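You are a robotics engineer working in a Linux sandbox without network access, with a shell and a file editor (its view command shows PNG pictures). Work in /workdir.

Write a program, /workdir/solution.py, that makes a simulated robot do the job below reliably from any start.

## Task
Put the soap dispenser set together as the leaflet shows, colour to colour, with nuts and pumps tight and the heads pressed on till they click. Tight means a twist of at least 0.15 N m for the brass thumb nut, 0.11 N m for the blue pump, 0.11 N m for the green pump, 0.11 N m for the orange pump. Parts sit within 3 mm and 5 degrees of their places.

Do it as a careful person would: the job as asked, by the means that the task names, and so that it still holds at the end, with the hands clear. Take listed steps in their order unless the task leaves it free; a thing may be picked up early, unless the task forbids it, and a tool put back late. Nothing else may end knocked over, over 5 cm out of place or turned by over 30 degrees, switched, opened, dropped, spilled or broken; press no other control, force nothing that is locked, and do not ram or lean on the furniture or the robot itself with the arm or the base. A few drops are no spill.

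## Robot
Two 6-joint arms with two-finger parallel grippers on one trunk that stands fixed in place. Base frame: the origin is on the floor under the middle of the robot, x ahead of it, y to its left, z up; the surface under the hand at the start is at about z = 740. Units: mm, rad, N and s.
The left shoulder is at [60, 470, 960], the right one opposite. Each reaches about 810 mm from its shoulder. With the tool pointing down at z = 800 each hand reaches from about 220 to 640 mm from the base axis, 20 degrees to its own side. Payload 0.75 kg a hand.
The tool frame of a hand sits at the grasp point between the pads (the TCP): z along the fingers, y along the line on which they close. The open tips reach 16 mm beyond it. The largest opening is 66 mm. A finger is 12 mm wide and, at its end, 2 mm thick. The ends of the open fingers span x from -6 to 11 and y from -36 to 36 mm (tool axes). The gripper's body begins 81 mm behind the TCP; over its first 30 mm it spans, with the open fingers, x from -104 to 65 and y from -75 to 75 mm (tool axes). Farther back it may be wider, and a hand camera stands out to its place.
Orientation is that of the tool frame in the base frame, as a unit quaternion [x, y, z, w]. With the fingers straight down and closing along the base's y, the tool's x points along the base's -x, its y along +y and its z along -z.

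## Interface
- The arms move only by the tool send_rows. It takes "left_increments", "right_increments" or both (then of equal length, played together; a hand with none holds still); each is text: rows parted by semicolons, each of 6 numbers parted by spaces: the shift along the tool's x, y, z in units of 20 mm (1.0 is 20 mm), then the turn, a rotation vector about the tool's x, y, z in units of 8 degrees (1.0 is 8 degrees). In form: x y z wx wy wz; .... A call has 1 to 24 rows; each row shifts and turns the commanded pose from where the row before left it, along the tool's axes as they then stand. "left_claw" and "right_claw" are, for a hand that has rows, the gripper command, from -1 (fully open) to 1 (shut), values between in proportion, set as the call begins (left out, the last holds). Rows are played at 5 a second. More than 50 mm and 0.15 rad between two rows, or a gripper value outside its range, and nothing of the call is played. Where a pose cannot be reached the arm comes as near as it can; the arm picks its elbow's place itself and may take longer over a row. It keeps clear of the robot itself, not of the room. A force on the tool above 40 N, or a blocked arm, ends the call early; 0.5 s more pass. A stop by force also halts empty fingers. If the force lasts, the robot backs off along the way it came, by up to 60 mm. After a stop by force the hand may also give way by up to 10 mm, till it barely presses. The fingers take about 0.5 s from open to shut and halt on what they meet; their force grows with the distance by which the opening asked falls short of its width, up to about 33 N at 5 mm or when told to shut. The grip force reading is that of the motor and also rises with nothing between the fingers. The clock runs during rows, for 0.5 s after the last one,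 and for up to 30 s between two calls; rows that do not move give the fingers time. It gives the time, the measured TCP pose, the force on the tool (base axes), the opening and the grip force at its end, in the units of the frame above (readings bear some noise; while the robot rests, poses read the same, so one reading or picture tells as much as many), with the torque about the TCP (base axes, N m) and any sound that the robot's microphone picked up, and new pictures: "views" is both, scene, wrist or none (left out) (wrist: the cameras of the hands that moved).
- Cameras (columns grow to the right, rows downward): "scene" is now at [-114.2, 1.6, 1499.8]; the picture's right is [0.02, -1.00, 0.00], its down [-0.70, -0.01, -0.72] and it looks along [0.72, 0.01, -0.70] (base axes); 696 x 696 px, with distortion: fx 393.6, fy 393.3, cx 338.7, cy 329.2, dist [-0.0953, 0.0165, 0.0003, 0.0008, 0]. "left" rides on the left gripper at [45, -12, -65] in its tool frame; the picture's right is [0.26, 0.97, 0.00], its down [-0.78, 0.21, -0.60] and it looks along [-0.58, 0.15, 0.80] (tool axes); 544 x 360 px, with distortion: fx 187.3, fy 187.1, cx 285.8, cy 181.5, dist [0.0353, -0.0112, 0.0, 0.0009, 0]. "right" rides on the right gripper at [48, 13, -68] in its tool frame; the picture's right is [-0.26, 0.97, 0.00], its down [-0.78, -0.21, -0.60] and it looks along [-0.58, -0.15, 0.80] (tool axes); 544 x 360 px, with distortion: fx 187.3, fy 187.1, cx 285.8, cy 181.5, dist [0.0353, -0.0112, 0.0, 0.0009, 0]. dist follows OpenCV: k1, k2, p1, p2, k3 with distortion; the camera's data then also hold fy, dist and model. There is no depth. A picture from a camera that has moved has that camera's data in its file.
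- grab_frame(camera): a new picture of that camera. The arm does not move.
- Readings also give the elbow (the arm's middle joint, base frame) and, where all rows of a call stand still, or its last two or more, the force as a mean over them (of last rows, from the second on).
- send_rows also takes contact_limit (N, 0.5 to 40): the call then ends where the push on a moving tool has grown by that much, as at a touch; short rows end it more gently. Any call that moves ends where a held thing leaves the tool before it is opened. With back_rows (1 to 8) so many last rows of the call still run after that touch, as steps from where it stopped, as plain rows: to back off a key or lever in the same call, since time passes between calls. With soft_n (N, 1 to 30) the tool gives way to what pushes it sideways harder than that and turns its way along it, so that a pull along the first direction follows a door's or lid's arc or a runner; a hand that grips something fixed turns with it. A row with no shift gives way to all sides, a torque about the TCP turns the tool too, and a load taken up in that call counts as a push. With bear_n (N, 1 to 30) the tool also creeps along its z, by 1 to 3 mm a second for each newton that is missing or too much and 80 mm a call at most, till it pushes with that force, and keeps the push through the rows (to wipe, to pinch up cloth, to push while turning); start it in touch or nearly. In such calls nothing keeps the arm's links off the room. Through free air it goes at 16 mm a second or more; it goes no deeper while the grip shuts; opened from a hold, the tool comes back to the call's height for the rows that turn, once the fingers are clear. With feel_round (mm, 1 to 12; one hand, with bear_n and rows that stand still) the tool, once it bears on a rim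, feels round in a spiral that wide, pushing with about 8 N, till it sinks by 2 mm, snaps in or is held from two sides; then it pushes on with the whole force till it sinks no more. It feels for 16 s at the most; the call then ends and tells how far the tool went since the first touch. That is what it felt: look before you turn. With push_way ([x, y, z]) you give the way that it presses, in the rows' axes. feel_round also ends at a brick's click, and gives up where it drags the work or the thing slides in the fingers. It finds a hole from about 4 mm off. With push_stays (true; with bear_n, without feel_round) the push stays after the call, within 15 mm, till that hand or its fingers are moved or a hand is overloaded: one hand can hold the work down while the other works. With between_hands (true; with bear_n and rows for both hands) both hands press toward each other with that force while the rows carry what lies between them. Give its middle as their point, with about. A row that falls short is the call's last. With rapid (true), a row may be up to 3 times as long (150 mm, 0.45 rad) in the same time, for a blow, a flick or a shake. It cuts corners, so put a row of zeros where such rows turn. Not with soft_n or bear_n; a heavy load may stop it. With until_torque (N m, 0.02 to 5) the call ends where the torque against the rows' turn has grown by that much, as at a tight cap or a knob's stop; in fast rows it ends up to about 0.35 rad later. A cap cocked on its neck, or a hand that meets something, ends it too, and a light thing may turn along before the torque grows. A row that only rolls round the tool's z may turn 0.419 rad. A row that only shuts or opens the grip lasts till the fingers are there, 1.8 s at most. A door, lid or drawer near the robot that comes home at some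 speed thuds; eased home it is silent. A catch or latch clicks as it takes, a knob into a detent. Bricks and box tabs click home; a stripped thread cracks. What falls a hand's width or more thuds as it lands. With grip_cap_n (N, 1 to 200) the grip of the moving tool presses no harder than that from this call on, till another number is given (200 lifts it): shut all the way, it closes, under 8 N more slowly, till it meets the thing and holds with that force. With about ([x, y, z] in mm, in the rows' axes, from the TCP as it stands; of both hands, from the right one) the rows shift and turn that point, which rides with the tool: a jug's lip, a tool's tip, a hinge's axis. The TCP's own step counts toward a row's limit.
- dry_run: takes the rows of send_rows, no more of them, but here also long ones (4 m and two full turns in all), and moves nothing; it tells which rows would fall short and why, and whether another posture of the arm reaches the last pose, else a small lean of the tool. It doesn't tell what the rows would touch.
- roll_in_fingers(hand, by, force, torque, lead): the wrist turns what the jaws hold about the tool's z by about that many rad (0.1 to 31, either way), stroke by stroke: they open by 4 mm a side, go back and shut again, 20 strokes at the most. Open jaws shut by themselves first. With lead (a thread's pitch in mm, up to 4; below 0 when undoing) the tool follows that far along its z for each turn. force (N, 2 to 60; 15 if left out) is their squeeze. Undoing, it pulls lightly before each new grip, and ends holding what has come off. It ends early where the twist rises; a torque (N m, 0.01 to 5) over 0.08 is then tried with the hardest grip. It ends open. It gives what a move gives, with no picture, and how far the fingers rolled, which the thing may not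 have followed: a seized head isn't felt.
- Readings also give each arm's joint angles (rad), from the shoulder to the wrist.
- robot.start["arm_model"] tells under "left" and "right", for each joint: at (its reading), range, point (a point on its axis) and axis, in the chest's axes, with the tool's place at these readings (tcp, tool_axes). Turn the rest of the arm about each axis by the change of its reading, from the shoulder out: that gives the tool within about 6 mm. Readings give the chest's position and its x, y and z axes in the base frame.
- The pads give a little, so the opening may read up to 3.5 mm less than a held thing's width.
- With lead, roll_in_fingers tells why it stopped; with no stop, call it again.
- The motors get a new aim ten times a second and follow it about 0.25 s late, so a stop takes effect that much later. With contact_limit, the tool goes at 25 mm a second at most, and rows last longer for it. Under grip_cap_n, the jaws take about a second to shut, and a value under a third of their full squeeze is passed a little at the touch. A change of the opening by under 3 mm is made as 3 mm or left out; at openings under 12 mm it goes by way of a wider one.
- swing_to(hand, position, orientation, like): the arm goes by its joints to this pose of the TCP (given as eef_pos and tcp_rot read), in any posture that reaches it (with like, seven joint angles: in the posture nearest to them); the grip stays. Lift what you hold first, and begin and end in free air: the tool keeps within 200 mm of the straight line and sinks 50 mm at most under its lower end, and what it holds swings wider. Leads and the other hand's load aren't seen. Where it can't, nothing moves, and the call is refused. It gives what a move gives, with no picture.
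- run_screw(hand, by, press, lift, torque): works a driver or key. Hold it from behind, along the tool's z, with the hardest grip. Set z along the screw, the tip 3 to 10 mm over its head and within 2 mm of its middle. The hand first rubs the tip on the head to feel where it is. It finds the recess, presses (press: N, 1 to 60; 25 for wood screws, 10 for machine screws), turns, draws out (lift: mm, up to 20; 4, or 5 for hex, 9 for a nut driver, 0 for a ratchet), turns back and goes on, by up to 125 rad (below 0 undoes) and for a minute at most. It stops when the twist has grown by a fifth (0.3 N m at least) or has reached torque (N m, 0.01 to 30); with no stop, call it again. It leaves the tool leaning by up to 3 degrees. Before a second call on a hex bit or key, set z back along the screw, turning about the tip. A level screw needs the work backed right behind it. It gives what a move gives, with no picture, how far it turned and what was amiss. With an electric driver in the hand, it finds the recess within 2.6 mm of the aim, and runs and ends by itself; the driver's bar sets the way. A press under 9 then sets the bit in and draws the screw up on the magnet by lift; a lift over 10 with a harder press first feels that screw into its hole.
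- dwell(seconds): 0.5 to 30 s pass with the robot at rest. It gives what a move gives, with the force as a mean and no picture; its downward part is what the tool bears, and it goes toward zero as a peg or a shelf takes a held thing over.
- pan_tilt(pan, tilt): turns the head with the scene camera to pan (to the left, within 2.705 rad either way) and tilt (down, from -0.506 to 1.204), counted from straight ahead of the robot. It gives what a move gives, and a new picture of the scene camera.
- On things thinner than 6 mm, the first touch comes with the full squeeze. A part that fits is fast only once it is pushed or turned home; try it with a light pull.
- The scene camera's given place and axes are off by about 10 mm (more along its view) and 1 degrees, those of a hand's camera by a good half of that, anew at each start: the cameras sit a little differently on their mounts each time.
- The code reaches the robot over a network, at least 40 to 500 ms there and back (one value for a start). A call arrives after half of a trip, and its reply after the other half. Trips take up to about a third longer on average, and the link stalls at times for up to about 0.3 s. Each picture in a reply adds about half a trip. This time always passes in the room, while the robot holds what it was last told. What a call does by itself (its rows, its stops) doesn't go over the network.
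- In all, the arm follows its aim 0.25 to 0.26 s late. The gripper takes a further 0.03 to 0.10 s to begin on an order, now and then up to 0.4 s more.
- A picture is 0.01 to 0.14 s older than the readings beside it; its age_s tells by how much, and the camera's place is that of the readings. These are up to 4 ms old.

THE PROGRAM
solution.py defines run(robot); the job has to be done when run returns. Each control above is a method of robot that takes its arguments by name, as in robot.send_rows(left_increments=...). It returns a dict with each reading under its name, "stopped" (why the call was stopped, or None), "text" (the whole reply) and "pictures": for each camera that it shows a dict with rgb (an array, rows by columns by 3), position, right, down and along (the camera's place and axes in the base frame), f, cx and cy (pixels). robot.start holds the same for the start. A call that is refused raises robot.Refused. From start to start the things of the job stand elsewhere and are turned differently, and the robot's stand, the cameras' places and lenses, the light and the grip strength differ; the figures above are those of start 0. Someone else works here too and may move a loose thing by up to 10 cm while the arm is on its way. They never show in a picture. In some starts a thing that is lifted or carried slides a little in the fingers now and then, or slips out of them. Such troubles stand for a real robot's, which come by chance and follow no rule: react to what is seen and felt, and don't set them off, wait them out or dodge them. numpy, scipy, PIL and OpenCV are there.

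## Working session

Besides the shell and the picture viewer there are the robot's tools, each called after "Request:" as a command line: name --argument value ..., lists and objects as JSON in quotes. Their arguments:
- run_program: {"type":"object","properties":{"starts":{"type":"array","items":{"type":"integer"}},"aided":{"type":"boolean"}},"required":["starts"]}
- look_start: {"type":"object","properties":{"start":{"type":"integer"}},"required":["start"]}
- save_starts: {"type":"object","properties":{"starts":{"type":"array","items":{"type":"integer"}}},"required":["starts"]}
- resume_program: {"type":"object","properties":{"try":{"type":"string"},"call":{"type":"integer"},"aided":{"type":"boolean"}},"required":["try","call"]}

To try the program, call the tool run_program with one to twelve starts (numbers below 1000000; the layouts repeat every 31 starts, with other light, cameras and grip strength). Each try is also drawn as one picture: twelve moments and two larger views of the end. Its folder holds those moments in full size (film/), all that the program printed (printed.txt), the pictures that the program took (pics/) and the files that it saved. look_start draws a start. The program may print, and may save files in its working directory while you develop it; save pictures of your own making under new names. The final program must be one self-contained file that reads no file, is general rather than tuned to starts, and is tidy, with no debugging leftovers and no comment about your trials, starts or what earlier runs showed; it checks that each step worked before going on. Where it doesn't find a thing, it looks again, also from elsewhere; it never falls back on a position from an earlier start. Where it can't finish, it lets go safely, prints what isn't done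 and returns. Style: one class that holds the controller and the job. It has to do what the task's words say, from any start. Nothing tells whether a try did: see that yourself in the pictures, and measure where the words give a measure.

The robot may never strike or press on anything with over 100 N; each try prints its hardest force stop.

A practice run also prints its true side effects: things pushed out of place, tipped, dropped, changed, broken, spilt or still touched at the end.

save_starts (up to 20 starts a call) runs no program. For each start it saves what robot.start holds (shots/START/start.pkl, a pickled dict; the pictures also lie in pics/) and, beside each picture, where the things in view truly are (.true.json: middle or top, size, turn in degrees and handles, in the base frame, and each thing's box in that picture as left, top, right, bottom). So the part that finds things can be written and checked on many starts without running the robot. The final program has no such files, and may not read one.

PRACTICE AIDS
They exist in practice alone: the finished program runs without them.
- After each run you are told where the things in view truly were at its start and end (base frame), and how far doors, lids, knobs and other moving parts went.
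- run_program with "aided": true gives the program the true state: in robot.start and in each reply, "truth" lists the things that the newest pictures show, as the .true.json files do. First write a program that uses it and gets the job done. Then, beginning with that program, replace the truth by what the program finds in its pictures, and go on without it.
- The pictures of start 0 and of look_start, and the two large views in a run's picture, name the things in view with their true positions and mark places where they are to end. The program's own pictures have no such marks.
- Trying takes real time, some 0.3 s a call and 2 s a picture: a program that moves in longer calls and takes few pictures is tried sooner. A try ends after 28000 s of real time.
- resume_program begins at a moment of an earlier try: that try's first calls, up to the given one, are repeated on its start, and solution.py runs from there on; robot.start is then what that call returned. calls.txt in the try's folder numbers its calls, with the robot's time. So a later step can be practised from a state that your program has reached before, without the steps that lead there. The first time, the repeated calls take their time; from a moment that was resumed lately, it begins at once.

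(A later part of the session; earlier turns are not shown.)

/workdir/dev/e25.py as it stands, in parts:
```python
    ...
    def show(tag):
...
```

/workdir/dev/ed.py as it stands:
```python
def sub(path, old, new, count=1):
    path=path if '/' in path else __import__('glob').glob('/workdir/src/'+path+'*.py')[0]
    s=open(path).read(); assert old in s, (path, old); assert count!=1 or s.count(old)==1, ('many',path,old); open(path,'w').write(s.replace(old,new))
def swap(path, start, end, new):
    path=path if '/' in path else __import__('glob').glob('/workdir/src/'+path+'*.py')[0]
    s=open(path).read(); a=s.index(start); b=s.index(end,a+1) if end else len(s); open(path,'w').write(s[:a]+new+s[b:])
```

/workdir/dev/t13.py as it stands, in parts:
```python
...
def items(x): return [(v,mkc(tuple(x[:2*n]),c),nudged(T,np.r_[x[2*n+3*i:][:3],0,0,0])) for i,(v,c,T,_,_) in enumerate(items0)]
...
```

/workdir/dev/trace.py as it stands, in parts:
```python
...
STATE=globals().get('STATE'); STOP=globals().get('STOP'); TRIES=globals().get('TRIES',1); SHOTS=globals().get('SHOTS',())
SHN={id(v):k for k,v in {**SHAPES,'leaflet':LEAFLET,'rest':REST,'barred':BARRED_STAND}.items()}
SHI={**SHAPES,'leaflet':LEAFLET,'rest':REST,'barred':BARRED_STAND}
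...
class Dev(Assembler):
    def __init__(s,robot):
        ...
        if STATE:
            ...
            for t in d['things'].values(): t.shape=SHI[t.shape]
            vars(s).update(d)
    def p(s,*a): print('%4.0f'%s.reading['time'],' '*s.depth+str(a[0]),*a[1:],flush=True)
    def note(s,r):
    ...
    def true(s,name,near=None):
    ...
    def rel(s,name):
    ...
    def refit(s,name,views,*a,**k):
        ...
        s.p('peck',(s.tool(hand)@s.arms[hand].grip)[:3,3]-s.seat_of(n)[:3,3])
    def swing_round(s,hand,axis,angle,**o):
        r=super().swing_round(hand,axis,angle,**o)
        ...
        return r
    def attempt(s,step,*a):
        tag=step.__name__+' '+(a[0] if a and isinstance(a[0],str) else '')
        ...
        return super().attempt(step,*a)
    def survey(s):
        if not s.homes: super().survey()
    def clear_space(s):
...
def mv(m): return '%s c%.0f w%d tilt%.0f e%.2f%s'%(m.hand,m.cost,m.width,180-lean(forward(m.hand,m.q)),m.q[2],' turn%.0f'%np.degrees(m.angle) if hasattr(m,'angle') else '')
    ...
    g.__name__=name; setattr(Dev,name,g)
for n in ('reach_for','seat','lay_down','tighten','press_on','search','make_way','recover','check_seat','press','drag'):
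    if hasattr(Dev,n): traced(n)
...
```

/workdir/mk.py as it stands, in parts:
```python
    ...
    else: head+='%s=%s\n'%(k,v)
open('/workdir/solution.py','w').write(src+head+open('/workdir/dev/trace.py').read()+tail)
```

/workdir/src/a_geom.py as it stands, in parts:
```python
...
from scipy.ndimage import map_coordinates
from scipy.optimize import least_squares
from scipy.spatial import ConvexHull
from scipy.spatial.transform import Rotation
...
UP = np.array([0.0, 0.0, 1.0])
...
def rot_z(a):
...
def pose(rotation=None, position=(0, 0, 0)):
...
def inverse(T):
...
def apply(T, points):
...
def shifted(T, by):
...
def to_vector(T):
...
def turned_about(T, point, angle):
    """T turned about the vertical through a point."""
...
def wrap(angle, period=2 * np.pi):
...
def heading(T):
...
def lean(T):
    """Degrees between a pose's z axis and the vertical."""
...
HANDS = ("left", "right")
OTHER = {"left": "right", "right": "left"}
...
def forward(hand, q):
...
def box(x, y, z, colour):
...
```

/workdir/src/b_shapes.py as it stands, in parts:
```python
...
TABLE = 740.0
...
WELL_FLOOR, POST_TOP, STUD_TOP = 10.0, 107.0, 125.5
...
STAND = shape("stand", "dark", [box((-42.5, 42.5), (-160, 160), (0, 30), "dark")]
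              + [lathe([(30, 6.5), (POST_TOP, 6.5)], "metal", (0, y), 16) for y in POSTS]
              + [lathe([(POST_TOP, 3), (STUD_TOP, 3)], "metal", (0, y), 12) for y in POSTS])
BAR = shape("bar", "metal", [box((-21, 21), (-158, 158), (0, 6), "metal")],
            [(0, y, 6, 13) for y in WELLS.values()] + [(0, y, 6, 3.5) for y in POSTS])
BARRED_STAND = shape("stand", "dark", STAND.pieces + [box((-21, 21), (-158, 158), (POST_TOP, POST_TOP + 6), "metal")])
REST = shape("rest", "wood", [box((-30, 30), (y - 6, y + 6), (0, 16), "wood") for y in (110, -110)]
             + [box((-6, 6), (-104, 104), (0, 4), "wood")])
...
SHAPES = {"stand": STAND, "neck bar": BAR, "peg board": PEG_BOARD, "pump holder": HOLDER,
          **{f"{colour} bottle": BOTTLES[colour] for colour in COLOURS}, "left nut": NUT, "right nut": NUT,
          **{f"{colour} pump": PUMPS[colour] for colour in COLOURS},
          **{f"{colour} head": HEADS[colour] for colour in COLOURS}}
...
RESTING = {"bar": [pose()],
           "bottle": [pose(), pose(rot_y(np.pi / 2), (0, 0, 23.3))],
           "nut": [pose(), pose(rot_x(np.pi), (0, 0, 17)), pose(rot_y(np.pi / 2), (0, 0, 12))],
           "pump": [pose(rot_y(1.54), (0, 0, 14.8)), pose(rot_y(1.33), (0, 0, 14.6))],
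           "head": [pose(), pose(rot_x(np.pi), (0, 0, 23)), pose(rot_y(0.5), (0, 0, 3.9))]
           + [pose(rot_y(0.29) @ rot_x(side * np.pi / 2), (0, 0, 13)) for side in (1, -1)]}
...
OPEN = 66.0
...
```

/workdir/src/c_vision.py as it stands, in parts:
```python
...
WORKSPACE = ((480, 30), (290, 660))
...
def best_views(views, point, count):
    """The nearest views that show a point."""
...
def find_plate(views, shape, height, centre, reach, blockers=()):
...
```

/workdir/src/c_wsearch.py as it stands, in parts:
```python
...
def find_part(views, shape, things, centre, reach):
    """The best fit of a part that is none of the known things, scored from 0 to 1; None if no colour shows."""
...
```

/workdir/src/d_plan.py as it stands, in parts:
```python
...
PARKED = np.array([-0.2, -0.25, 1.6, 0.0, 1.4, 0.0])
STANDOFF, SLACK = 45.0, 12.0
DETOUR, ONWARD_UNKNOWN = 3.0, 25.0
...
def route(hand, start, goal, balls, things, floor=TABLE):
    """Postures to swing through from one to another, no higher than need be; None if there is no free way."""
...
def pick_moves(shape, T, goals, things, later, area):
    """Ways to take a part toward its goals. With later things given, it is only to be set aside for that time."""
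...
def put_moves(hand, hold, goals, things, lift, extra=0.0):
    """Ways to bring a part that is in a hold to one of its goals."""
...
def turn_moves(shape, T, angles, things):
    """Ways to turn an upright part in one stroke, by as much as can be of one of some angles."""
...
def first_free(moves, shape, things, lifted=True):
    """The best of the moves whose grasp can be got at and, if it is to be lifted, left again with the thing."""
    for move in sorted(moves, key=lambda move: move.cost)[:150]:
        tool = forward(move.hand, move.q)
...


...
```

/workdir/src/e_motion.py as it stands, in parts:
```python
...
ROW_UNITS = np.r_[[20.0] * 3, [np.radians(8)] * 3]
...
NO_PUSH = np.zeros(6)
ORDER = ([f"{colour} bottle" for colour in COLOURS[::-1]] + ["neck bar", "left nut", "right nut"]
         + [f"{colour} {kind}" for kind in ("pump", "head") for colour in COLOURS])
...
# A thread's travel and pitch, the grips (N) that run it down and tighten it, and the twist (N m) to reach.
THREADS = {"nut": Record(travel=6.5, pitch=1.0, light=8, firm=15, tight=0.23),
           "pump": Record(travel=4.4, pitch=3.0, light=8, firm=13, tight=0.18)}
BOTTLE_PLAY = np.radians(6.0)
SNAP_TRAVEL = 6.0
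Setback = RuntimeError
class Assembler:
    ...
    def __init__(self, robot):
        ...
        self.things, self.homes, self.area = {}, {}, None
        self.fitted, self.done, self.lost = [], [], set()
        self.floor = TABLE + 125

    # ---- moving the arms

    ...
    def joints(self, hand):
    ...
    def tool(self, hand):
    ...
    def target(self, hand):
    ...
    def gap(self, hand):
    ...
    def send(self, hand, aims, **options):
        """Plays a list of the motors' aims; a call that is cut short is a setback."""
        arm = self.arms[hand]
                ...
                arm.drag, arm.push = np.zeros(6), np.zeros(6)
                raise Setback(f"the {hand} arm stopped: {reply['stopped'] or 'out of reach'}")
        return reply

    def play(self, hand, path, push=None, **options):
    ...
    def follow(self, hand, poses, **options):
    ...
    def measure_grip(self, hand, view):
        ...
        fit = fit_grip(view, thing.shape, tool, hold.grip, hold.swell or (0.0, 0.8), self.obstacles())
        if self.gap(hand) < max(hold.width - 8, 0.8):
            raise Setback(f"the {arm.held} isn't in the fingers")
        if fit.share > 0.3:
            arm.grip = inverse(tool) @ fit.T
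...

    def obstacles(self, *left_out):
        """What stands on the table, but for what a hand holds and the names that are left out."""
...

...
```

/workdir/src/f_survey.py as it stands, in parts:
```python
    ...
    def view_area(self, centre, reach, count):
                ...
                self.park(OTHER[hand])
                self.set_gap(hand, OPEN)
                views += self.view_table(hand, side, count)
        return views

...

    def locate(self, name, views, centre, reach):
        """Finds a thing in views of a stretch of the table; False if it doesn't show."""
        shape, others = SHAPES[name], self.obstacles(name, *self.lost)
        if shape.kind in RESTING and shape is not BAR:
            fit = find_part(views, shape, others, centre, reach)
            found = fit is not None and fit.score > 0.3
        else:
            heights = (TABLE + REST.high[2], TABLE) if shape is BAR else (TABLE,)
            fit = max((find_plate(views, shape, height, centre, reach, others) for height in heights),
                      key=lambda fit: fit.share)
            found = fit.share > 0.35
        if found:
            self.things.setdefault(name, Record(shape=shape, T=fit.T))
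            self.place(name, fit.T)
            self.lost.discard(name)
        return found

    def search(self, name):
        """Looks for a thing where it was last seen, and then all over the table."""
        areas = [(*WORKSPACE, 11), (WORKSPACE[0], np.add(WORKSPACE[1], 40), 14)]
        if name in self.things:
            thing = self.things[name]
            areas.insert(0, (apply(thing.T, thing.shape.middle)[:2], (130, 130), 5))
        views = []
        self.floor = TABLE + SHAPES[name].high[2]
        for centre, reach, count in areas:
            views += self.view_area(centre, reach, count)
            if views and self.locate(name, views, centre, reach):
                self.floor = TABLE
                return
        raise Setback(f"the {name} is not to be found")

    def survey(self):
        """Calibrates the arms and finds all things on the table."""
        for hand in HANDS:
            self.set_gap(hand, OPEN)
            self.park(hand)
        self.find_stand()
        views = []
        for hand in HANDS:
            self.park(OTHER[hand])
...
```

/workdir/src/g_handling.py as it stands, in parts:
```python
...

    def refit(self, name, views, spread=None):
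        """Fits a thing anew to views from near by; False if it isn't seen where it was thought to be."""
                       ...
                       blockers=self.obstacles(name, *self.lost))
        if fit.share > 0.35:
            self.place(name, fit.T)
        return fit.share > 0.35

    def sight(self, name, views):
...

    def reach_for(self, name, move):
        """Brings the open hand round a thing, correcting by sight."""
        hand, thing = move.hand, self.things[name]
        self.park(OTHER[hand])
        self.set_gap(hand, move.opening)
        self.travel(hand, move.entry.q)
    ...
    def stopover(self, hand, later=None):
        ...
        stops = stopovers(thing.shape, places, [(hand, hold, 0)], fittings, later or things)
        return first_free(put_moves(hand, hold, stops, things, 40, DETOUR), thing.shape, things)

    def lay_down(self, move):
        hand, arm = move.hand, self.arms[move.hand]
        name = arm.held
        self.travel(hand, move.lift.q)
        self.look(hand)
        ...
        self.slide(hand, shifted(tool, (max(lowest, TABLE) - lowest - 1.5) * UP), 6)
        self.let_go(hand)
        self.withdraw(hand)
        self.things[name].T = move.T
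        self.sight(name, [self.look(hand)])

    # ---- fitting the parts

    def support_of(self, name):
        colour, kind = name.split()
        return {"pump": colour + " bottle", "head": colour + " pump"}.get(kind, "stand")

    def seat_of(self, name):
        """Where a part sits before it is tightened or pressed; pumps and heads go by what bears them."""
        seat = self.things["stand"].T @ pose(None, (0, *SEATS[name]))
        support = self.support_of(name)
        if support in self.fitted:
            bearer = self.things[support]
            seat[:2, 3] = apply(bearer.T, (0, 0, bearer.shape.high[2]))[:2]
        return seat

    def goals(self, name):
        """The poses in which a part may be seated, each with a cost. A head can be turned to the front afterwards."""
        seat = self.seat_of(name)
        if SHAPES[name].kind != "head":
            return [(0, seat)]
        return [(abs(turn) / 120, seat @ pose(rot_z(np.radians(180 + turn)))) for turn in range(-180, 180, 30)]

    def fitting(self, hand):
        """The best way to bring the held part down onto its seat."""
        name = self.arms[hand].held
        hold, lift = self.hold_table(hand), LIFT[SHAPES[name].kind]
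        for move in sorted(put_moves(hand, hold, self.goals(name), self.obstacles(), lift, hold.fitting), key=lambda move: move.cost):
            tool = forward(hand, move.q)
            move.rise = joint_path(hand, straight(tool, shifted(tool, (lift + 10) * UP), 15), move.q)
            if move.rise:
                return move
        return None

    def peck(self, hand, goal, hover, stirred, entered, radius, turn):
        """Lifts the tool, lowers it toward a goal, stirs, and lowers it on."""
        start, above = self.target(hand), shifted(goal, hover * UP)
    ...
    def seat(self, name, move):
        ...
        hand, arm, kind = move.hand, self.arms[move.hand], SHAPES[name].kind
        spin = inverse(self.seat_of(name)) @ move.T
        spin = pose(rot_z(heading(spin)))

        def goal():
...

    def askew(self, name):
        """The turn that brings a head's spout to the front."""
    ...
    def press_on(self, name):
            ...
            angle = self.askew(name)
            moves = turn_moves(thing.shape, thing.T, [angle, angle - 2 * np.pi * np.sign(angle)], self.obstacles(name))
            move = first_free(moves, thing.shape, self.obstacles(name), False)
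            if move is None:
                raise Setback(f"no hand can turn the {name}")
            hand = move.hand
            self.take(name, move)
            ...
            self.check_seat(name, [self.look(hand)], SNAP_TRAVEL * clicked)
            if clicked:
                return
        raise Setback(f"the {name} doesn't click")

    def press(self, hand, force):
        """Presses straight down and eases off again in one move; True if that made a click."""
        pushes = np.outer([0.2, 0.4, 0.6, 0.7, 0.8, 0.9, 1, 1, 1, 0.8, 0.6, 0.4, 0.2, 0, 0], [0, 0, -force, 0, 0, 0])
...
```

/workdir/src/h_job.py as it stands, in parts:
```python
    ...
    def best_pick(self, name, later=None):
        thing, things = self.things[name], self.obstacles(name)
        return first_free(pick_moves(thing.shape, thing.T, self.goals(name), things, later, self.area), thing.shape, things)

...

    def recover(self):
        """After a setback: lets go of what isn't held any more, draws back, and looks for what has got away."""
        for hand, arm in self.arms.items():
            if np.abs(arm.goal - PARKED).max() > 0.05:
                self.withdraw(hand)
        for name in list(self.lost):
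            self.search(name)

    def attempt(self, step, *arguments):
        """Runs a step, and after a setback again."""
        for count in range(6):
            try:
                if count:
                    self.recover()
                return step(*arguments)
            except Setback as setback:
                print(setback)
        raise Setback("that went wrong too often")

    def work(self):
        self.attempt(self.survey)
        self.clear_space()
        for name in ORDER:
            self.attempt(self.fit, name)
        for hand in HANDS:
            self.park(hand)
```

```bash
cd /workdir
python - <<'EOF'
exec(open('dev/ed.py').read())
sub('b_','''BARRED_STAND = shape("stand", "dark", STAND.pieces + [box((-21, 21), (-158, 158), (POST_TOP, POST_TOP + 6), "metal")])\n''','')
sub('dev/trace.py',",'barred':BARRED_STAND",'',2)
sub('a_','from scipy.optimize import least_squares\n','')
# motion
sub('e_','''THREADS = {"nut": Record(travel=6.5, pitch=1.0, light=8, firm=15, tight=0.23),
           "pump": Record(travel=4.4, pitch=3.0, light=8, firm=13, tight=0.18)}
''','''THREADS = {"nut": Record(travel=6.5, pitch=1.0, light=8, firm=18, tight=0.2),
           "pump": Record(travel=4.4, pitch=3.0, light=8, firm=16, tight=0.15)}
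SNUG, LONG_STROKE, SHORT_STROKE = 0.07, 3.3, 0.8
''')
sub('e_','''        self.fitted, self.done, self.lost = [], [], set()
''','''        self.fitted, self.done, self.lost = [], [], set()
        self.sunk, self.dragged = dict.fromkeys(ORDER, 0.0), {}
        self.trying, self.failed = None, []
''')
sub('e_','''"""Plays a list of the motors' aims; a call that is cut short is a setback."""''','''"""Plays a list of the motors' aims; a stop is a setback, unless it is the one on torque that was asked for."""''')
sub('e_','''                raise Setback(f"the {hand} arm stopped: {reply['stopped'] or 'out of reach'}")
''','''                if "torque grew" in (reply["stopped"] or ""):
                    break
                raise Setback(f"the {hand} arm stopped: {reply['stopped'] or 'out of reach'}")
''')
sub('e_','''        if self.gap(hand) < max(hold.width - 8, 0.8):
            raise Setback(f"the {arm.held} isn't in the fingers")
''','''        if self.is_empty(hand):
            raise Setback(f"the {arm.held} isn't in the fingers")
''')
sub('e_','''    def obstacles(self''','''    def is_empty(self, hand):
        return self.gap(hand) < max(self.arms[hand].hold.width - 8, 0.8)

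    def obstacles(self''')
# survey
sub('f_','''                self.set_gap(hand, OPEN)
                views += self.view_table''','''                if not self.arms[hand].held:
                    self.set_gap(hand, OPEN)
                views += self.view_table''')
swap('f_','    def locate(','    def survey(','''    def locate(self, name, views, centre, reach):
        """Finds a thing in views of a stretch of the table; False if it doesn't show."""
        shape, others = SHAPES[name], self.obstacles(name, *self.lost)
        if shape.kind in RESTING and shape is not BAR:
            fit = find_part(views, shape, others, centre, reach)
            found = fit is not None and fit.score > 0.3
        else:
            heights = (TABLE + REST.high[2], TABLE) if shape is BAR else (TABLE,)
            fit = max((find_plate(views, shape, height, centre, reach, others) for height in heights),
                      key=lambda fit: fit.share)
            found = fit.share > 0.35
        if found:
            self.things.setdefault(name, Record(shape=shape, T=fit.T))
            self.place(name, fit.T)
        return found

    def is_on_seat(self, name, views):
        """Whether a part that was last seen by its seat is there still, seated or perched on the mouth."""
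        if name not in ORDER or not self.homes or self.support_of(name) not in ["stand"] + self.fitted:
            return False
        thing, seat = self.things[name], self.seat_of(name)
        if np.linalg.norm((thing.T - seat)[:2, 3]) > 40:
            return False
        last, views = thing.T, best_views(views, apply(seat, thing.shape.middle), 4)
        turn = heading(inverse(seat) @ last) if thing.shape.kind == "head" else 0
        thing.T = seat @ pose(rot_z(turn), -self.sunk[name] * UP)
        if views and self.sits(name, views):
            self.fitted += [name] * (name not in self.fitted)
            return True
        thing.T = last
        if name in self.fitted:
            self.fitted.remove(name)
        return bool(views) and self.refit(name, views, (5, 5, 8, 0.15, 0.15, 0.15), 0.55)

    def search(self, name):
        """Looks for a thing where it was last seen, and then all over the table."""
        areas = [(*WORKSPACE, 11), (WORKSPACE[0], np.add(WORKSPACE[1], 40), 14)]
        if name in self.things:
            thing = self.things[name]
            areas.insert(0, (apply(thing.T, thing.shape.middle)[:2], (130, 130), 5))
        views = []
        self.floor = TABLE + SHAPES[name].high[2]
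        for centre, reach, count in areas:
            views += self.view_area(centre, reach, count)
            if views and (self.is_on_seat(name, views) or self.locate(name, views, centre, reach)):
                self.lost.discard(name)
                self.floor = TABLE
                return
        raise Setback(f"the {name} is not to be found")

''')
# handling
sub('g_','''    def refit(self, name, views, spread=None):''','''    def refit(self, name, views, spread=None, least=0.35):''')
sub('g_','''        if fit.share > 0.35:
            self.place(name, fit.T)
        return fit.share > 0.35
''','''        if fit.share > least:
            self.place(name, fit.T)
        return fit.share > least
''')
sub('g_','''        hand, thing = move.hand, self.things[name]
        self.park(OTHER[hand])
''','''        hand, thing, self.trying = move.hand, self.things[name], move
        self.park(OTHER[hand])
''')
sub('g_','''    def reach_for(self''','''    def ranked(self, moves):
        """Moves from the best to the worst; those like one that has gone wrong cost more."""
        for move in moves:
            move.cost += 3 * sum(move.hand == bad.hand and np.abs(move.q - bad.q).max() < 0.35 for bad in self.failed)
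        return sorted(moves, key=lambda move: move.cost)

    def reach_for(self''')
sub('d_','''    """The best of the moves whose grasp can be got at and, if it is to be lifted, left again with the thing."""
    for move in sorted(moves, key=lambda move: move.cost)[:150]:''','''    """The first of the moves whose grasp can be got at and, if it is to be lifted, left again with the thing."""
    for move in moves[:150]:''')
sub('g_','first_free(put_moves(hand, hold, stops, things, 40, DETOUR), thing.shape, things)','first_free(self.ranked(put_moves(hand, hold, stops, things, 40, DETOUR)), thing.shape, things)')
sub('g_','''        hand, arm = move.hand, self.arms[move.hand]
        name = arm.held
''','''        hand, arm, self.trying = move.hand, self.arms[move.hand], move
        name = arm.held
''')
sub('g_','''for move in sorted(put_moves(hand, hold, self.goals(name), self.obstacles(), lift, hold.fitting), key=lambda move: move.cost):''','''for move in self.ranked(put_moves(hand, hold, self.goals(name), self.obstacles(), lift, hold.fitting)):''')
sub('g_','''        spin = inverse(self.seat_of(name)) @ move.T
        spin = pose(rot_z(heading(spin)))
''','''        spin, self.trying = pose(rot_z(heading(inverse(self.seat_of(name)) @ move.T))), move
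''')
swap('g_','''        self.let_go(hand)
        self.fitted.append(name)''','    def askew(','''        self.let_go(hand)
        self.fitted.append(name)
        self.things[name].T, self.sunk[name] = self.seat_of(name) @ spin, 0.0
        self.leave(hand, name)

    def sits(self, name, views):
        """Whether a part is seen to sit upright in its place."""
        seen = self.refit("stand", views) and self.refit(name, views, (1, 1, 5, 0.03, 0.03, 0.1))
        off = self.things[name].T[:3, 3] - self.seat_of(name)[:3, 3] + self.sunk[name] * UP
        return seen and np.abs(off).max() < 3.5 and lean(self.things[name].T) < 5

    def leave(self, hand, name):
        """Draws the open hand back from a fitted part, and checks that it sits right."""
        self.withdraw(hand)
        if not self.sits(name, [self.look(hand)]):
            self.lost.add(name)
            raise Setback(f"the {name} doesn't seem to sit right")

    # ---- turning and pressing

    def swing_round(self, hand, axis, angle, step=0.14, **options):
        """Turns the tool about the vertical through a point, and tells how far it got."""
        start = self.target(hand)
        turns = np.linspace(0, angle, int(abs(angle) / step) + 2)[1:]
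        self.follow(hand, [turned_about(start, axis, turn) for turn in turns], **options)
        return angle / 2 + wrap(heading(self.target(hand) @ inverse(start)) - angle / 2)

    def best_turn(self, name, angles):
        thing, things = self.things[name], self.obstacles(name)
        move = first_free(self.ranked(turn_moves(thing.shape, thing.T, angles, things)), thing.shape, things, False)
        if move is None:
            raise Setback(f"no hand can turn the {name}")
        return move

    def tighten(self, name):
        """Runs a nut or pump down with a light grip till it is snug, then turns it slowly till the twist is reached."""
        thing, thread = self.things[name], THREADS[SHAPES[name].kind]
        move = self.best_turn(name, [-LONG_STROKE])
        hand, stops, turned = move.hand, 0, 0.0
        self.reach_for(name, move)
        while turned < 4 * np.pi * thread.travel / thread.pitch:
            self.centre_on(name, move)
            self.set_gap(hand, 0, grip_cap_n=thread.firm if stops else thread.light)
            stroke = max(move.angle, -SHORT_STROKE) if stops else move.angle
            angle = self.swing_round(hand, thing.T[:3, 3], stroke, SHORT_STROKE / 23.5 if stops else 0.14,
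                                     until_torque=thread.tight if stops else SNUG)
            stops = stops + 1 if self.reading["stopped"] else 0
            turned -= angle
            self.sunk[name] = min(self.sunk[name] - angle * thread.pitch / (2 * np.pi), thread.travel)
            if stops > 2 and angle > -0.3:
                return self.finish_turning(name, move)
            self.set_gap(hand, move.opening)
            self.swing_round(hand, thing.T[:3, 3], -angle)
        raise Setback(f"the {name} doesn't get tight")

    def centre_on(self, name, move):
        """Sets the open hand on a part's axis, a little toward where the stand began, so that it doesn't wander."""
        hand, thing = move.hand, self.things[name]
        self.sight(name, [self.look(hand)])
        thing.T = pose(move.T[:3, :3], np.r_[thing.T[:2, 3], self.seat_of(name)[2, 3] - self.sunk[name]])
        home = apply(self.homes["stand"] @ inverse(self.things["stand"].T), thing.T[:3, 3]) - thing.T[:3, 3]
        self.slide(hand, shifted(thing.T @ move.grasp, np.clip(0.2 * home, -1.5, 1.5) * [1, 1, 0]), 5)

    def finish_turning(self, name, move):
        """Lets go of a tight part. A pump has turned its bottle to the end of its play, which is taken back."""
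        hand, thing = move.hand, self.things[name]
        if thing.shape.kind == "pump":
            self.swing_round(hand, thing.T[:3, 3], BOTTLE_PLAY, 0.02)
        self.set_gap(hand, move.opening)
        self.sunk[name] = THREADS[thing.shape.kind].travel
        thing.T[2, 3] = self.seat_of(name)[2, 3] - self.sunk[name]
        self.leave(hand, name)

''')
sub('g_','''            moves = turn_moves(thing.shape, thing.T, [angle, angle - 2 * np.pi * np.sign(angle)], self.obstacles(name))
            move = first_free(moves, thing.shape, self.obstacles(name), False)
            if move is None:
                raise Setback(f"no hand can turn the {name}")
''','''            move = self.best_turn(name, [angle, angle - 2 * np.pi * np.sign(angle)])
''')
sub('g_','''            self.withdraw(hand)
            self.check_seat(name, [self.look(hand)], SNAP_TRAVEL * clicked)
            if clicked:
                return
''','''            if clicked:
                self.sunk[name] = SNAP_TRAVEL
            self.leave(hand, name)
            if clicked:
                return
''')
sub('h_','''first_free(pick_moves(thing.shape, thing.T, self.goals(name), things, later, self.area), thing.shape, things)''','''first_free(self.ranked(pick_moves(thing.shape, thing.T, self.goals(name), things, later, self.area)),
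                          thing.shape, things)''')
swap('h_','    def recover(',None,'''    def recover(self):
        """After a setback: notes what isn't held any more, draws back, and looks for what has got away."""
        for hand, arm in self.arms.items():
            if arm.held:
                self.play(hand, [arm.goal] * 3, push=NO_PUSH)
                self.things[arm.held].T = self.tool(hand) @ arm.grip
                if self.is_empty(hand):
                    self.lost.add(arm.held)
                    arm.held = None
                elif arm.held in self.fitted or arm.held not in ORDER:
                    self.let_go(hand)
            if np.abs(arm.goal - PARKED).max() > 0.05:
                if not arm.held and self.gap(hand) < OPEN - 3:
                    self.set_gap(hand, self.gap(hand) + SLACK)
                self.withdraw(hand)
        for name in sorted(self.lost, key=list(SHAPES).index):
            self.search(name)

    def attempt(self, step, *arguments):
        """Runs a step, and after a setback again."""
        self.failed = []
        for count in range(8):
            try:
                if count:
                    self.recover()
                return step(*arguments)
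            except Setback as setback:
                print(setback)
                self.failed += [self.trying] if self.trying else []
        raise Setback("that went wrong too often")

    def work(self):
        self.attempt(self.survey)
        self.clear_space()
        for name in ORDER:
            self.attempt(self.fit, name)
        for hand in HANDS:
            self.park(hand)
''')
swap('dev/trace.py','    def swing_round(','    def attempt(','''    def swing_round(s,hand,axis,angle,*a,**o):
        r=super().swing_round(hand,axis,angle,*a,**o)
        if 'until_torque' in o and (s.reading['stopped'] or o['until_torque']>SNUG) or not s.quiet or (0<angle<.2): s.p('turn %.0f/%.0f %s gap %.1f/%.0f'%(np.degrees(r),np.degrees(angle),o.get('until_torque',''),s.gap(hand),s.reading[hand+'_finger_force']),s.rel(s.subject),(s.true(s.subject.split()[0]+' bottle') or {}).get('yaw',''))
        return r
''')
sub('dev/trace.py',"'check_seat'","'leave'")
sub('dev/trace.py',"vars(s).update(d)","vars(s).update(d)\n            for t in s.things.values(): t.T[:3,:3]=Rotation.from_matrix(t.T[:3,:3]).as_matrix()")
EOF
./mk.py from=041_start9:fit_left_nut
```

```text
resume 041_start9 call ['219'] state_00359.3_fit_left_nut.pkl
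```

Request:
resume_program --try "041_start9" --call 219 --aided true

```text
start 9: the program ran to its end; ended at 1278 s after 398 calls; force stops 0; side effects: ds green pump is still touched; picture: runs/045_start9/film.png
truly, at the start (base frame, mm): neck bar middle [315.0, 107.0, 759.0], turned -90.0 degrees; blue dispenser bottle middle [219.0, 492.0, 800.0], turned 68.0 degrees; green dispenser bottle middle [237.0, 324.0, 800.0], turned -26.0 degrees; orange dispenser bottle middle [324.0, 446.0, 800.0], turned 67.0 degrees; brass thumb nut middle [316.0, 330.0, 748.0], turned 111.0 degrees; blue pump middle [533.0, -161.0, 754.0], turned -134.0 degrees; blue pump head middle [511.0, -283.0, 751.0], turned -179.0 degrees; green pump middle [524.0, -17.0, 754.0], turned 52.0 degrees; green pump head middle [411.0, -438.0, 751.0], turned 101.0 degrees; orange pump middle [393.0, -189.0, 754.0], turned 69.0 degrees; orange pump head middle [321.0, -392.0, 751.0], turned -29.0 degrees; bar rest middle [315.0, 107.0, 748.0], turned -90.0 degrees; dispenser stand middle [418.0, 50.0, 803.0], turned -90.0 degrees; pump holder middle [438.0, -270.0, 794.0], turned -90.0 degrees; peg board middle [298.0, -260.0, 752.0], turned -90.0 degrees; leaflet middle [716.0, 19.0, 873.0], turned -90.0 degrees
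truly, at the end (base frame, mm): neck bar middle [418.0, 50.0, 850.0], turned 90.0 degrees; blue dispenser bottle middle [419.0, 137.0, 810.0], turned 90.0 degrees; green dispenser bottle middle [419.0, 51.0, 810.0], turned -88.0 degrees; orange dispenser bottle middle [420.0, -34.0, 810.0], turned -88.0 degrees; brass thumb nut middle [419.0, 194.0, 862.0], turned 140.0 degrees; brass thumb nut middle [419.0, -92.0, 862.0], turned -144.0 degrees; blue pump middle [419.0, 137.0, 826.0], turned 15.0 degrees; green pump middle [261.0, 98.0, 914.0], turned 177.0 degrees; green pump head middle [411.0, -438.0, 751.0], turned 101.0 degrees; orange pump middle [393.0, -189.0, 754.0], turned 69.0 degrees; orange pump head middle [321.0, -392.0, 751.0], turned -29.0 degrees; bar rest middle [316.0, 107.0, 748.0], turned -90.0 degrees; dispenser stand middle [419.0, 51.0, 803.0], turned -90.0 degrees; peg board middle [298.0, -260.0, 752.0], turned -90.0 degrees; pump holder middle [438.0, -270.0, 794.0], turned -90.0 degrees
.2 d [-1.2 -1.3 -0.4] err [ 1.8  0.5 -3.2] l0/0
1129   refit stand 0.77/0.5 d [ 1.3 -0.3  0.3] err [ 6.9  2.5 -4.2] l0/0
1129   refit blue pump 0.86/0.0 d [-1.2 -0.7  0.9] err [ 1.3 -0.5 -2. ] l0/0
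1186  turn -160/-189 0.07 gap 29.4/8 [ 0.  0. 86.] yaw 103.0 tilt 1 stand [419.0, 51.0] -90.0 85.0
1200  turn -8/-46 0.15 gap 29.4/14 [ 0. -1. 86.] yaw 98.0 tilt 0 stand [419.0, 51.0] -90.0 84.0
1202  turn 8/8  gap 42.4/0 [ 0. -1. 86.] yaw 99.0 tilt 0 stand [419.0, 51.0] -90.0 84.0
1208  turn -6/-46 0.15 gap 29.5/14 [ 1. -2. 87.] yaw 99.0 tilt 2 stand [419.0, 51.0] -90.0 84.0
1210  turn 6/6  gap 29.4/15 [ 0. -1. 90.] yaw 106.0 tilt 2 stand [419.0, 51.0] -90.0 91.0
1213  LEAVE left blue pump
1217   refit stand 0.76/-0.1 d [ 2.  -1.1 -0. ] err [ 3.5  1.4 -3.2] l0/0
1217   refit blue pump 0.87/-0.2 d [-2.2  1.6  1.8] err [ 0.8 -1.3 -1.7] l0/0
1217 DONE blue pump [ 0.  1. 86.] yaw 105.0 tilt 0 stand [419.0, 51.0] -90.0 real 998
1217 REACH_FOR green pump right c16 w4 tilt41 e0.96
1230  refit green pump 0.86/0.0 d [-0.2  0.4 -0.8] err [ 0.6  0.2 -1.7] l89/88
1232  refit green pump 0.83/-0.3 d [ 0.  -0.3  0.8] err [ 0.7 -0.1 -0.6] l89/88
1232  refit stand 0.09/-0.0 d [0. 0. 0.] err [ 3.5  1.4 -3.2] l0/0
1238 grip 0.51/-0.1 gap 2.9 d [ 0.2 -0.1  0.1] [0. 0. 0.] err [ 2.2  0.2 -0.5] l89/88
1243 grip 0.51/-0.1 gap 2.9 d [0.2 0.1 0.1] [-0.  0.  0.] err [ 1.2 -0.1  0.1] l89/88
1243 LAY_DOWN right c8 w4 tilt33 e1.36
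1249  grip 0.54/-0.1 gap 2.9 d [-0.  -0.1  0.1] [ 0.  0. -0.] err [ 0.  -0.1 -0.4] l88/87
1259  refit green pump 0.83/0.0 d [-0.2 -0.7 -1.8] err [-0.4 -0.7 -2. ] l88/88
1259 REACH_FOR green pump right c3 w30 tilt16 e1.30
1263  refit green pump 0.90/-0.2 d [ 0.1  0.6 -0.8] err [-0.3 -0.1 -2.9] l88/88
1265  refit green pump 0.94/-0.2 d [ 0. -0. -0.] err [-0.3 -0.1 -2.9] l88/88
1265  refit rest 0.57/1.4 d [-0.9 -6.3 -0.7] err [ 1.  -3.  -1.4] l0/0
1272 grip 0.84/-0.1 gap 28.6 d [ 0.   0.1 -0.7] [-0.  0.  0.] err [ 0.8 -0.4 -2.3] l88/88
1277 grip 0.82/-0.2 gap 28.6 d [ 0.  -0.  -0.1] [-0. -0.  0.] err [ 0.4  0.2 -2.1] l88/88
1277 SEAT green pump right c2 w30 tilt72 e1.32
  File "solution.py", line 1777, in seat
    self.travel(hand, move.rise[-1])
    ~~~~~~~~~~~^^^^^^^^^^^^^^^^^^^^^
  File "solution.py", line 1411, in travel
    self.swing(hand, stop)
    ~~~~~~~~~~^^^^^^^^^^^^
  File "solution.py", line 1348, in swing
    raise Setback(f"the {hand} arm can't swing: {refusal}") from None
RuntimeError: the right arm can't swing: it found no way there; nothing moved
```

```bash
cd /workdir && cut -c1-150 runs/045_start9/printed.txt | head -75; cat dev/v.py
```

```text
 359 REACH_FOR left nut left c3 w24 tilt10 e2.41
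 367  refit left nut 0.84/0.0 d [ 0.5 -0.3 -0.2] err [ 1.2 -0.4  0.3] l0/0
 369  refit left nut 0.89/0.1 d [-0.1 -0.2 -0.2] err [ 1.2 -0.6  0.1] l0/0
 369  refit rest 0.68/-0.5 d [ 1.6 -0.8  0.1] err [ 1.9  3.2 -0.8] l0/0
 374 grip 0.73/0.5 gap 24.2 d [ 0.1 -0.2 -0.4] [ 0.  2. -0.] err [ 1.1 -0.4 -0.5] l1/0
 376 grip 0.83/0.5 gap 24.2 d [-0.1  0.  -0. ] [0. 1. 0.] err [ 1.5 -0.4  0.1] l2/0
 376 SEAT left nut left c1 w24 tilt12 e1.77
 380  grip 0.79/0.5 gap 24.2 d [-0.   0.1  0.1] [-0.  0.  0.] err [ 0.6 -1.4 -0.4] l1/2
 380  refit stand 0.76/-0.7 d [1.5 1.3 0.1] err [ 1.2 -1.4 -0.7] l0/0
 383  grip 0.82/0.5 gap 24.2 d [-0.   0.   0.1] [ 0. -0. -0.] err [ 1.2 -0.9 -0.3] l0/2
 383  refit stand 0.69/-0.5 d [ 0.2 -0.6  0.2] err [ 1.4 -1.9 -0.5] l0/0
 387  peck [ 0.1  1.1 -0.2]
 391  LEAVE left left nut
 395   refit stand 0.77/-0.2 d [ 0.2 -0.6  0.1] err [ 1.6 -2.5 -0.4] l0/0
 395   refit left nut 0.85/0.1 d [ 1.1  1.1 -1.8] err [ 1.4 -1.4 -1.9] l0/0
 395 TIGHTEN left nut
 395  REACH_FOR left nut left c3 w24 tilt0 e1.57 turn-189
 400   refit stand 0.85/-0.0 d [-0.5  1.8  0. ] err [ 1.1 -0.7 -0.3] l0/0
 400   refit left nut 0.80/0.2 d [-0.6 -0.2 -0.6] err [ 1.1  0.2 -2.5] l0/0
 402   refit stand 0.91/-0.1 d [-0.   0.1 -0. ] err [ 1.1 -0.6 -0.4] l0/0
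 402   refit left nut 0.87/0.4 d [ 0.2  0.  -0.8] err [ 1.1  0.2 -3.3] l0/0
 645  turn -185/-189 0.07 gap 23.8/6 [  0.   0. 122.] yaw 237.0 tilt 0 stand [417.0, 50.0] -90.0 
 660  turn -16/-46 0.2 gap 23.8/17 [  0.   0. 122.] yaw 229.0 tilt 0 stand [418.0, 51.0] -90.0 
 670  turn -14/-46 0.2 gap 23.7/15 [  1.   0. 122.] yaw 229.0 tilt 0 stand [418.0, 51.0] -90.0 
 671  LEAVE left left nut
 675   refit stand 0.81/0.2 d [ 0.4 -0.7  0. ] err [ 1.8 -1.8 -0.3] l0/0
 675   refit left nut 0.80/0.4 d [ 0.   0.3 -2.3] err [ 1.2 -0.9 -2.8] l1/0
 675 DONE left nut [  1.   0. 122.] yaw 229.0 tilt 0 stand [418.0, 51.0] -90.0 real 326
 675 REACH_FOR right nut right c3 w24 tilt30 e1.09
 684  refit right nut 0.81/0.2 d [-0.3 -1.2 -0.2] err [ 0.9 -1.3 -0.5] l0/0
 686  refit right nut 0.88/0.3 d [-0.3  0.3 -0.7] err [ 0.6 -1.  -1.2] l0/0
 691 grip 0.66/0.6 gap 24.9 d [ 0.8  0.3 -0.6] [ 0.  2. -0.] err [ 1.2 -1.9 -2.2] l2/0
 696 grip 0.77/0.6 gap 24.9 d [ 0.3  0.  -0.7] [-0.  1.  0.] err [ 1.5 -2.1 -1.1] l2/0
 696 SEAT right nut right c1 w24 tilt32 e1.80
 699  grip 0.83/0.7 gap 24.9 d [-0.1 -0.   0.2] [-0.  0.  0.] err [ 0.6 -1.   0.1] l0/3
 699  refit stand 0.58/-1.1 d [-0.7  1.  -0.1] err [ 1.1 -0.8 -0.4] l0/0
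 702  grip 0.83/0.7 gap 24.9 d [-0.  0.  0.] [0. 0. 0.] err [ 0.4 -1.7 -0.6] l0/3
 702  refit stand 0.64/-1.0 d [ 0.4  0.2 -0.7] err [ 1.4 -0.6 -1.1] l0/0
 706  peck [2.9 2.2 6.5]
 709  peck [-0.   0.5  4.5]
 713  peck [-0.8  0.3  0.3]
 716  LEAVE right right nut
 720   refit stand 0.76/0.1 d [-0.5  1.  -0.5] err [ 1.   0.3 -1.6] l0/0
 720   refit right nut 0.82/0.4 d [-0.2 -0.3  0. ] err [ 1.8  1.  -1.6] l1/0
 720 TIGHTEN right nut
 720  REACH_FOR right nut right c2 w24 tilt1 e1.15 turn-189
 725   refit stand 0.68/0.3 d [-0.6 -0.2 -0.1] err [ 0.4  0.1 -1.6] l0/0
 725   refit right nut 0.79/0.5 d [ 0.4 -0.4 -0. ] err [ 0.8  0.3 -1.7] l1/0
 727   refit stand 0.78/0.2 d [-0.  -0.2 -0.1] err [ 0.4 -0.1 -1.8] l0/0
 727   refit right nut 0.85/0.5 d [-0.2  0.3 -0.1] err [ 0.6  0.4 -1.9] l1/0
 992  turn -12/-189 0.07 gap 24.1/8 [  0.   0. 122.] yaw -47.0 tilt 0 stand [419.0, 51.0] -90.0 
1003  turn -17/-46 0.2 gap 23.7/16 [  0.   0. 122.] yaw -53.0 tilt 0 stand [419.0, 51.0] -90.0 
1012  turn -16/-46 0.2 gap 23.5/17 [  0.   0. 122.] yaw -54.0 tilt 0 stand [419.0, 51.0] -90.0 
1014  LEAVE right right nut
1018   refit stand 0.90/0.4 d [ 0.8  0.1 -0. ] err [ 1.   0.9 -4.9] l0/0
1018   refit right nut 0.82/0.4 d [ 0.  -0.3  1.9] err [ 1.1  0.6 -2.8] l1/0
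1018 DONE right nut [  0.   0. 122.] yaw -54.0 tilt 0 stand [419.0, 51.0] -90.0 real 744
1018 REACH_FOR blue pump right c10 w30 tilt13 e0.99
1026  refit blue pump 0.90/-0.1 d [ 0.7  0.5 -1.9] err [ 1.3  0.2 -3.3] l88/88
1029  refit blue pump 0.94/-0.0 d [-0.1 -0.1  0.3] err [ 1.2  0.  -2.9] l88/88
1029  refit stand 0.01/0.0 d [0. 0. 0.] err [ 1.   0.9 -4.9] l0/0
1029  refit pump holder 0.00/0.0 d [0. 0. 0.] err [ 1.1  0.  -0.8] l0/0
1029  refit green pump 0.00/0.0 d [0. 0. 0.] err [ 0.8 -0.1 -0.9] l89/88
1033 grip 0.84/0.2 gap 29.0 d [-1.4 -0.  -0.3] [0. 1. 0.] err [ 0.8  0.4 -1.7] l88/88
1038 grip 0.61/0.0 gap 29.0 d [-0.2 -0.   0.3] [ 0.  0. -0.] err [ 2.2  0.6 -2. ] l89/88
1038 LAY_DOWN right c8 w30 tilt15 e1.86
1045  grip 0.76/0.4 gap 29.0 d [ 0.  -0.1  0. ] [ 0. -2. -0.] err [ 1.8 -0.8 -3.4] l86/87
1054  refit blue pump 0.88/-0.0 d [-0.9  3.3 -1.9] err [ 0.6 -0.7 -2.1] l88/88
1054 REACH_FOR blue pump left c3 w30 tilt16 e1.06
1063  refit blue pump 0.84/-0.2 d [-0.9 -0.5 -1.4] err [-0.2 -1.3 -3.8] l88/88
1066  refit blue pump 0.85/-0.1 d [0.  0.2 0.3] err [-0.1 -1.1 -3.6] l87/88
1066  refit peg board 0.48/0.0 d [ 0.   0.1 -0. ] err [ 1.1 -0.4 -1.1] l0/0
1066  refit rest 0.12/0.0 d [0. 0. 0.] err [ 1.9  3.2 -0.8] l0/0
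1070 grip 0.80/-0.1 gap 28.6 d [-0.5  0.1 -0.5] [-0. -0. -0.] err [-0.4 -1.4 -3. ] l87/88
1075 grip 0.74/0.1 gap 28.6 d [-0.3 -0.1  0.2] [ 0. -0.  0.] err [-0.3 -1.3 -2.1] l88/88
exec(open('/workdir/dev/off.py').read())
SHI={**SHAPES,'leaflet':LEAFLET,'rest':REST,'barred':BARRED_STAND}
def state(run,tag='end'):
    d=pickle.load(open(sorted(glob.glob('/workdir/runs/'+run+'*/state_*'+tag+'*.pkl'))[-1],'rb'))
    for t in d['things'].values(): t.shape=SHI[t.shape]
    return Record(**d)
def logs(run):
    Lg=load(run); thaw([e['view'] for e in Lg]); return Lg
def pic(e,scale=1.0,crop=False):
    v=e['view']; tag='%.0f %s %s %.2f'%(e['time'],e['tag'],e['shape'],e['share'])
    return draw(v,SHI[e['shape']],e['T'],size=crop,pad=30,tag=tag) if crop else overlay(v,[(SHI[e['shape']],e['T'])],scale,tag)
if __name__=='__main__' and len(sys.argv)>2 and sys.argv[0].endswith('v.py'):
    # v.py RUN 'python filter on e' [crop px] [max]
    Lg=[e for e in logs(sys.argv[1]) if eval(sys.argv[2],dict(e=e,t=e['time'],**e))]; crop=int(sys.argv[3]) if len(sys.argv)>3 else 0
    Lg=Lg[-int(sys.argv[4]) if len(sys.argv)>4 else -6:]; grid([pic(e,1.0,crop) for e in Lg],min(len(Lg),1200//crop if crop else 2))
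```

```bash
cd /workdir && sed -i "s/,'barred':BARRED_STAND//" dev/v.py && cat > dev/x3.py <<'EOF'
def x_work(s):
    np.set_printoptions(precision=2)
    hand='right'; a=s.arms[hand]; m=s.fitting(hand); print(mv(m),m.q,m.rise[-1]); print('now',a.goal,s.target(hand)[:3,3])
    way=route(hand,a.goal,m.rise[-1],s.balls(hand),s.obstacles(),s.floor); print(way,[forward(hand,q)[:3,3] for q in way])
    for stop in way:
        st=a.goal
        for q in np.linspace(st,stop,9)[1:]:
            T=forward(hand,q); v=to_vector(inverse(forward(hand,a.aim))@T)/ROW_UNITS
            print(q,T[:3,3])
            try: s.swing(hand,q); print('  ok',s.joints(hand))
            except Setback as e:
                print(e); print(s.robot.dry_run(right_increments=' '.join('%.4f'%x for x in v))['text'][:500])
Dev.work=x_work
EOF
./mk.py from=045_start9:end with=dev/x3.py
```

```text
resume 045_start9 call ['616'] state_01278.1_end.pkl
```

Request:
resume_program --try "045_start9" --call 616 --aided true

```text
start 9: the program ran to its end; ended at 1302 s after 24 calls; force stops 0; side effects: ds green pump is still touched; picture: runs/046_start9/film.png
truly, at the start (base frame, mm): neck bar middle [315.0, 107.0, 759.0], turned -90.0 degrees; blue dispenser bottle middle [219.0, 492.0, 800.0], turned 68.0 degrees; green dispenser bottle middle [237.0, 324.0, 800.0], turned -26.0 degrees; orange dispenser bottle middle [324.0, 446.0, 800.0], turned 67.0 degrees; brass thumb nut middle [316.0, 330.0, 748.0], turned 111.0 degrees; blue pump middle [533.0, -161.0, 754.0], turned -134.0 degrees; blue pump head middle [511.0, -283.0, 751.0], turned -179.0 degrees; green pump middle [524.0, -17.0, 754.0], turned 52.0 degrees; green pump head middle [411.0, -438.0,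 751.0], turned 101.0 degrees; orange pump middle [393.0, -189.0, 754.0], turned 69.0 degrees; orange pump head middle [321.0, -392.0, 751.0], turned -29.0 degrees; bar rest middle [315.0, 107.0, 748.0], turned -90.0 degrees; dispenser stand middle [418.0, 50.0, 803.0], turned -90.0 degrees; pump holder middle [438.0, -270.0, 794.0], turned -90.0 degrees; peg board middle [298.0, -260.0, 752.0], turned -90.0 degrees; leaflet middle [716.0, 19.0, 873.0], turned -90.0 degrees
truly, at the end (base frame, mm): neck bar middle [418.0, 50.0, 850.0], turned 90.0 degrees; blue dispenser bottle middle [419.0, 137.0, 810.0], turned 90.0 degrees; green dispenser bottle middle [419.0, 51.0, 810.0], turned -88.0 degrees; orange dispenser bottle middle [420.0, -34.0, 810.0], turned -88.0 degrees; brass thumb nut middle [419.0, 194.0, 862.0], turned 140.0 degrees; brass thumb nut middle [419.0, -92.0, 862.0], turned -144.0 degrees; blue pump middle [419.0, 137.0, 826.0], turned 15.0 degrees; blue pump head middle [511.0, -283.0, 751.0], turned -179.0 degrees; green pump middle [421.0, 53.0, 954.0], turned -138.0 degrees; green pump head middle [411.0, -438.0, 751.0], turned 101.0 degrees; orange pump middle [393.0, -189.0, 754.0], turned 69.0 degrees; orange pump head middle [321.0, -392.0, 751.0], turned -29.0 degrees; dispenser stand middle [419.0, 51.0, 803.0], turned -90.0 degrees; bar rest middle [316.0, 107.0, 748.0], turned -90.0 degrees; leaflet middle [716.0, 19.0, 873.0], turned -90.0 degrees; pump holder middle [438.0, -270.0, 794.0], turned -90.0 degrees
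1.11  0.17  1.17 -0.46] [260.57  61.16 926.64]
  ok [ 1.16  0.63  1.11  0.17  1.17 -0.46]
[ 1.16  0.62  1.1   0.17  1.18 -0.46] [260.59  61.25 930.39]
  ok [ 1.15  0.62  1.09  0.17  1.18 -0.46]
[ 1.16  0.62  1.09  0.17  1.2  -0.46] [260.61  61.3  934.13]
  ok [ 1.15  0.62  1.09  0.17  1.19 -0.46]
[ 1.16  0.62  1.08  0.17  1.21 -0.46] [260.62  61.32 937.88]
  ok [ 1.15  0.62  1.07  0.17  1.21 -0.45]
[ 1.16  0.62  1.07  0.17  1.22 -0.45] [260.61  61.3  941.63]
  ok [ 1.15  0.62  1.07  0.17  1.22 -0.45]
[ 1.16  0.62  1.06  0.17  1.23 -0.45] [260.59  61.25 945.39]
  ok [ 1.15  0.61  1.06  0.17  1.23 -0.45]
[ 1.16  0.61  1.06  0.16  1.24 -0.45] [260.57  61.16 949.15]
  ok [ 1.15  0.61  1.06  0.16  1.23 -0.45]
[ 1.16  0.61  1.05  0.16  1.25 -0.45] [260.53  61.03 952.91]
  ok [ 1.15  0.61  1.04  0.16  1.25 -0.45]
[ 1.17  0.61  1.07 -0.03  1.22 -0.57] [288.04  49.51 942.74]
  ok [ 1.17  0.61  1.07 -0.02  1.22 -0.57]
[ 1.18  0.62  1.09 -0.22  1.19 -0.69] [315.15  39.65 939.41]
  ok [ 1.18  0.62  1.09 -0.22  1.19 -0.69]
[ 1.19  0.62  1.12 -0.41  1.16 -0.82] [340.69  32.36 942.45]
  ok [ 1.19  0.62  1.11 -0.41  1.16 -0.81]
[ 1.2   0.62  1.14 -0.6   1.13 -0.94] [363.57  28.34 951.09]
  ok [ 1.2   0.62  1.14 -0.61  1.13 -0.93]
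[ 1.21  0.62  1.16 -0.8   1.1  -1.06] [382.77  28.11 964.35]
  ok [ 1.21  0.63  1.16 -0.79  1.1  -1.07]
[ 1.22  0.63  1.18 -0.99  1.07 -1.18] [397.4   31.9  981.04]
  ok [ 1.22  0.63  1.19 -0.98  1.06 -1.19]
[ 1.23  0.63  1.21 -1.18  1.04 -1.31] [406.76  39.71 999.86]
  ok [ 1.23  0.63  1.21 -1.17  1.03 -1.31]
[ 1.25  0.63  1.23 -1.37  1.   -1.43] [ 410.35   51.25 1019.46]
  ok [ 1.24  0.63  1.24 -1.37  1.   -1.42]
[ 1.25  0.63  1.24 -1.38  1.   -1.42] [ 410.4    51.32 1015.72]
  ok [ 1.25  0.63  1.24 -1.38  1.   -1.41]
[ 1.25  0.64  1.24 -1.38  1.   -1.41] [ 410.43   51.37 1011.97]
  ok [ 1.25  0.64  1.25 -1.39  1.   -1.4 ]
[ 1.25  0.64  1.25 -1.39  1.   -1.4 ] [ 410.45   51.4  1008.22]
  ok [ 1.25  0.64  1.24 -1.39  1.   -1.4 ]
[ 1.25  0.65  1.25 -1.4   1.   -1.38] [ 410.46   51.41 1004.47]
  ok [ 1.25  0.65  1.25 -1.39  1.   -1.38]
[ 1.25  0.65  1.26 -1.4   1.   -1.37] [ 410.45   51.4  1000.72]
  ok [ 1.25  0.65  1.26 -1.4   0.99 -1.38]
[ 1.25  0.66  1.26 -1.41  0.99 -1.36] [410.43  51.37 996.97]
  ok [ 1.25  0.66  1.26 -1.41  0.99 -1.36]
[ 1.25  0.66  1.27 -1.42  0.99 -1.35] [410.4   51.32 993.21]
  ok [ 1.25  0.66  1.27 -1.42  0.99 -1.34]
[ 1.25  0.67  1.27 -1.42  0.99 -1.34] [410.35  51.25 989.46]
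  ok [ 1.25  0.67  1.27 -1.42  0.99 -1.34]
```

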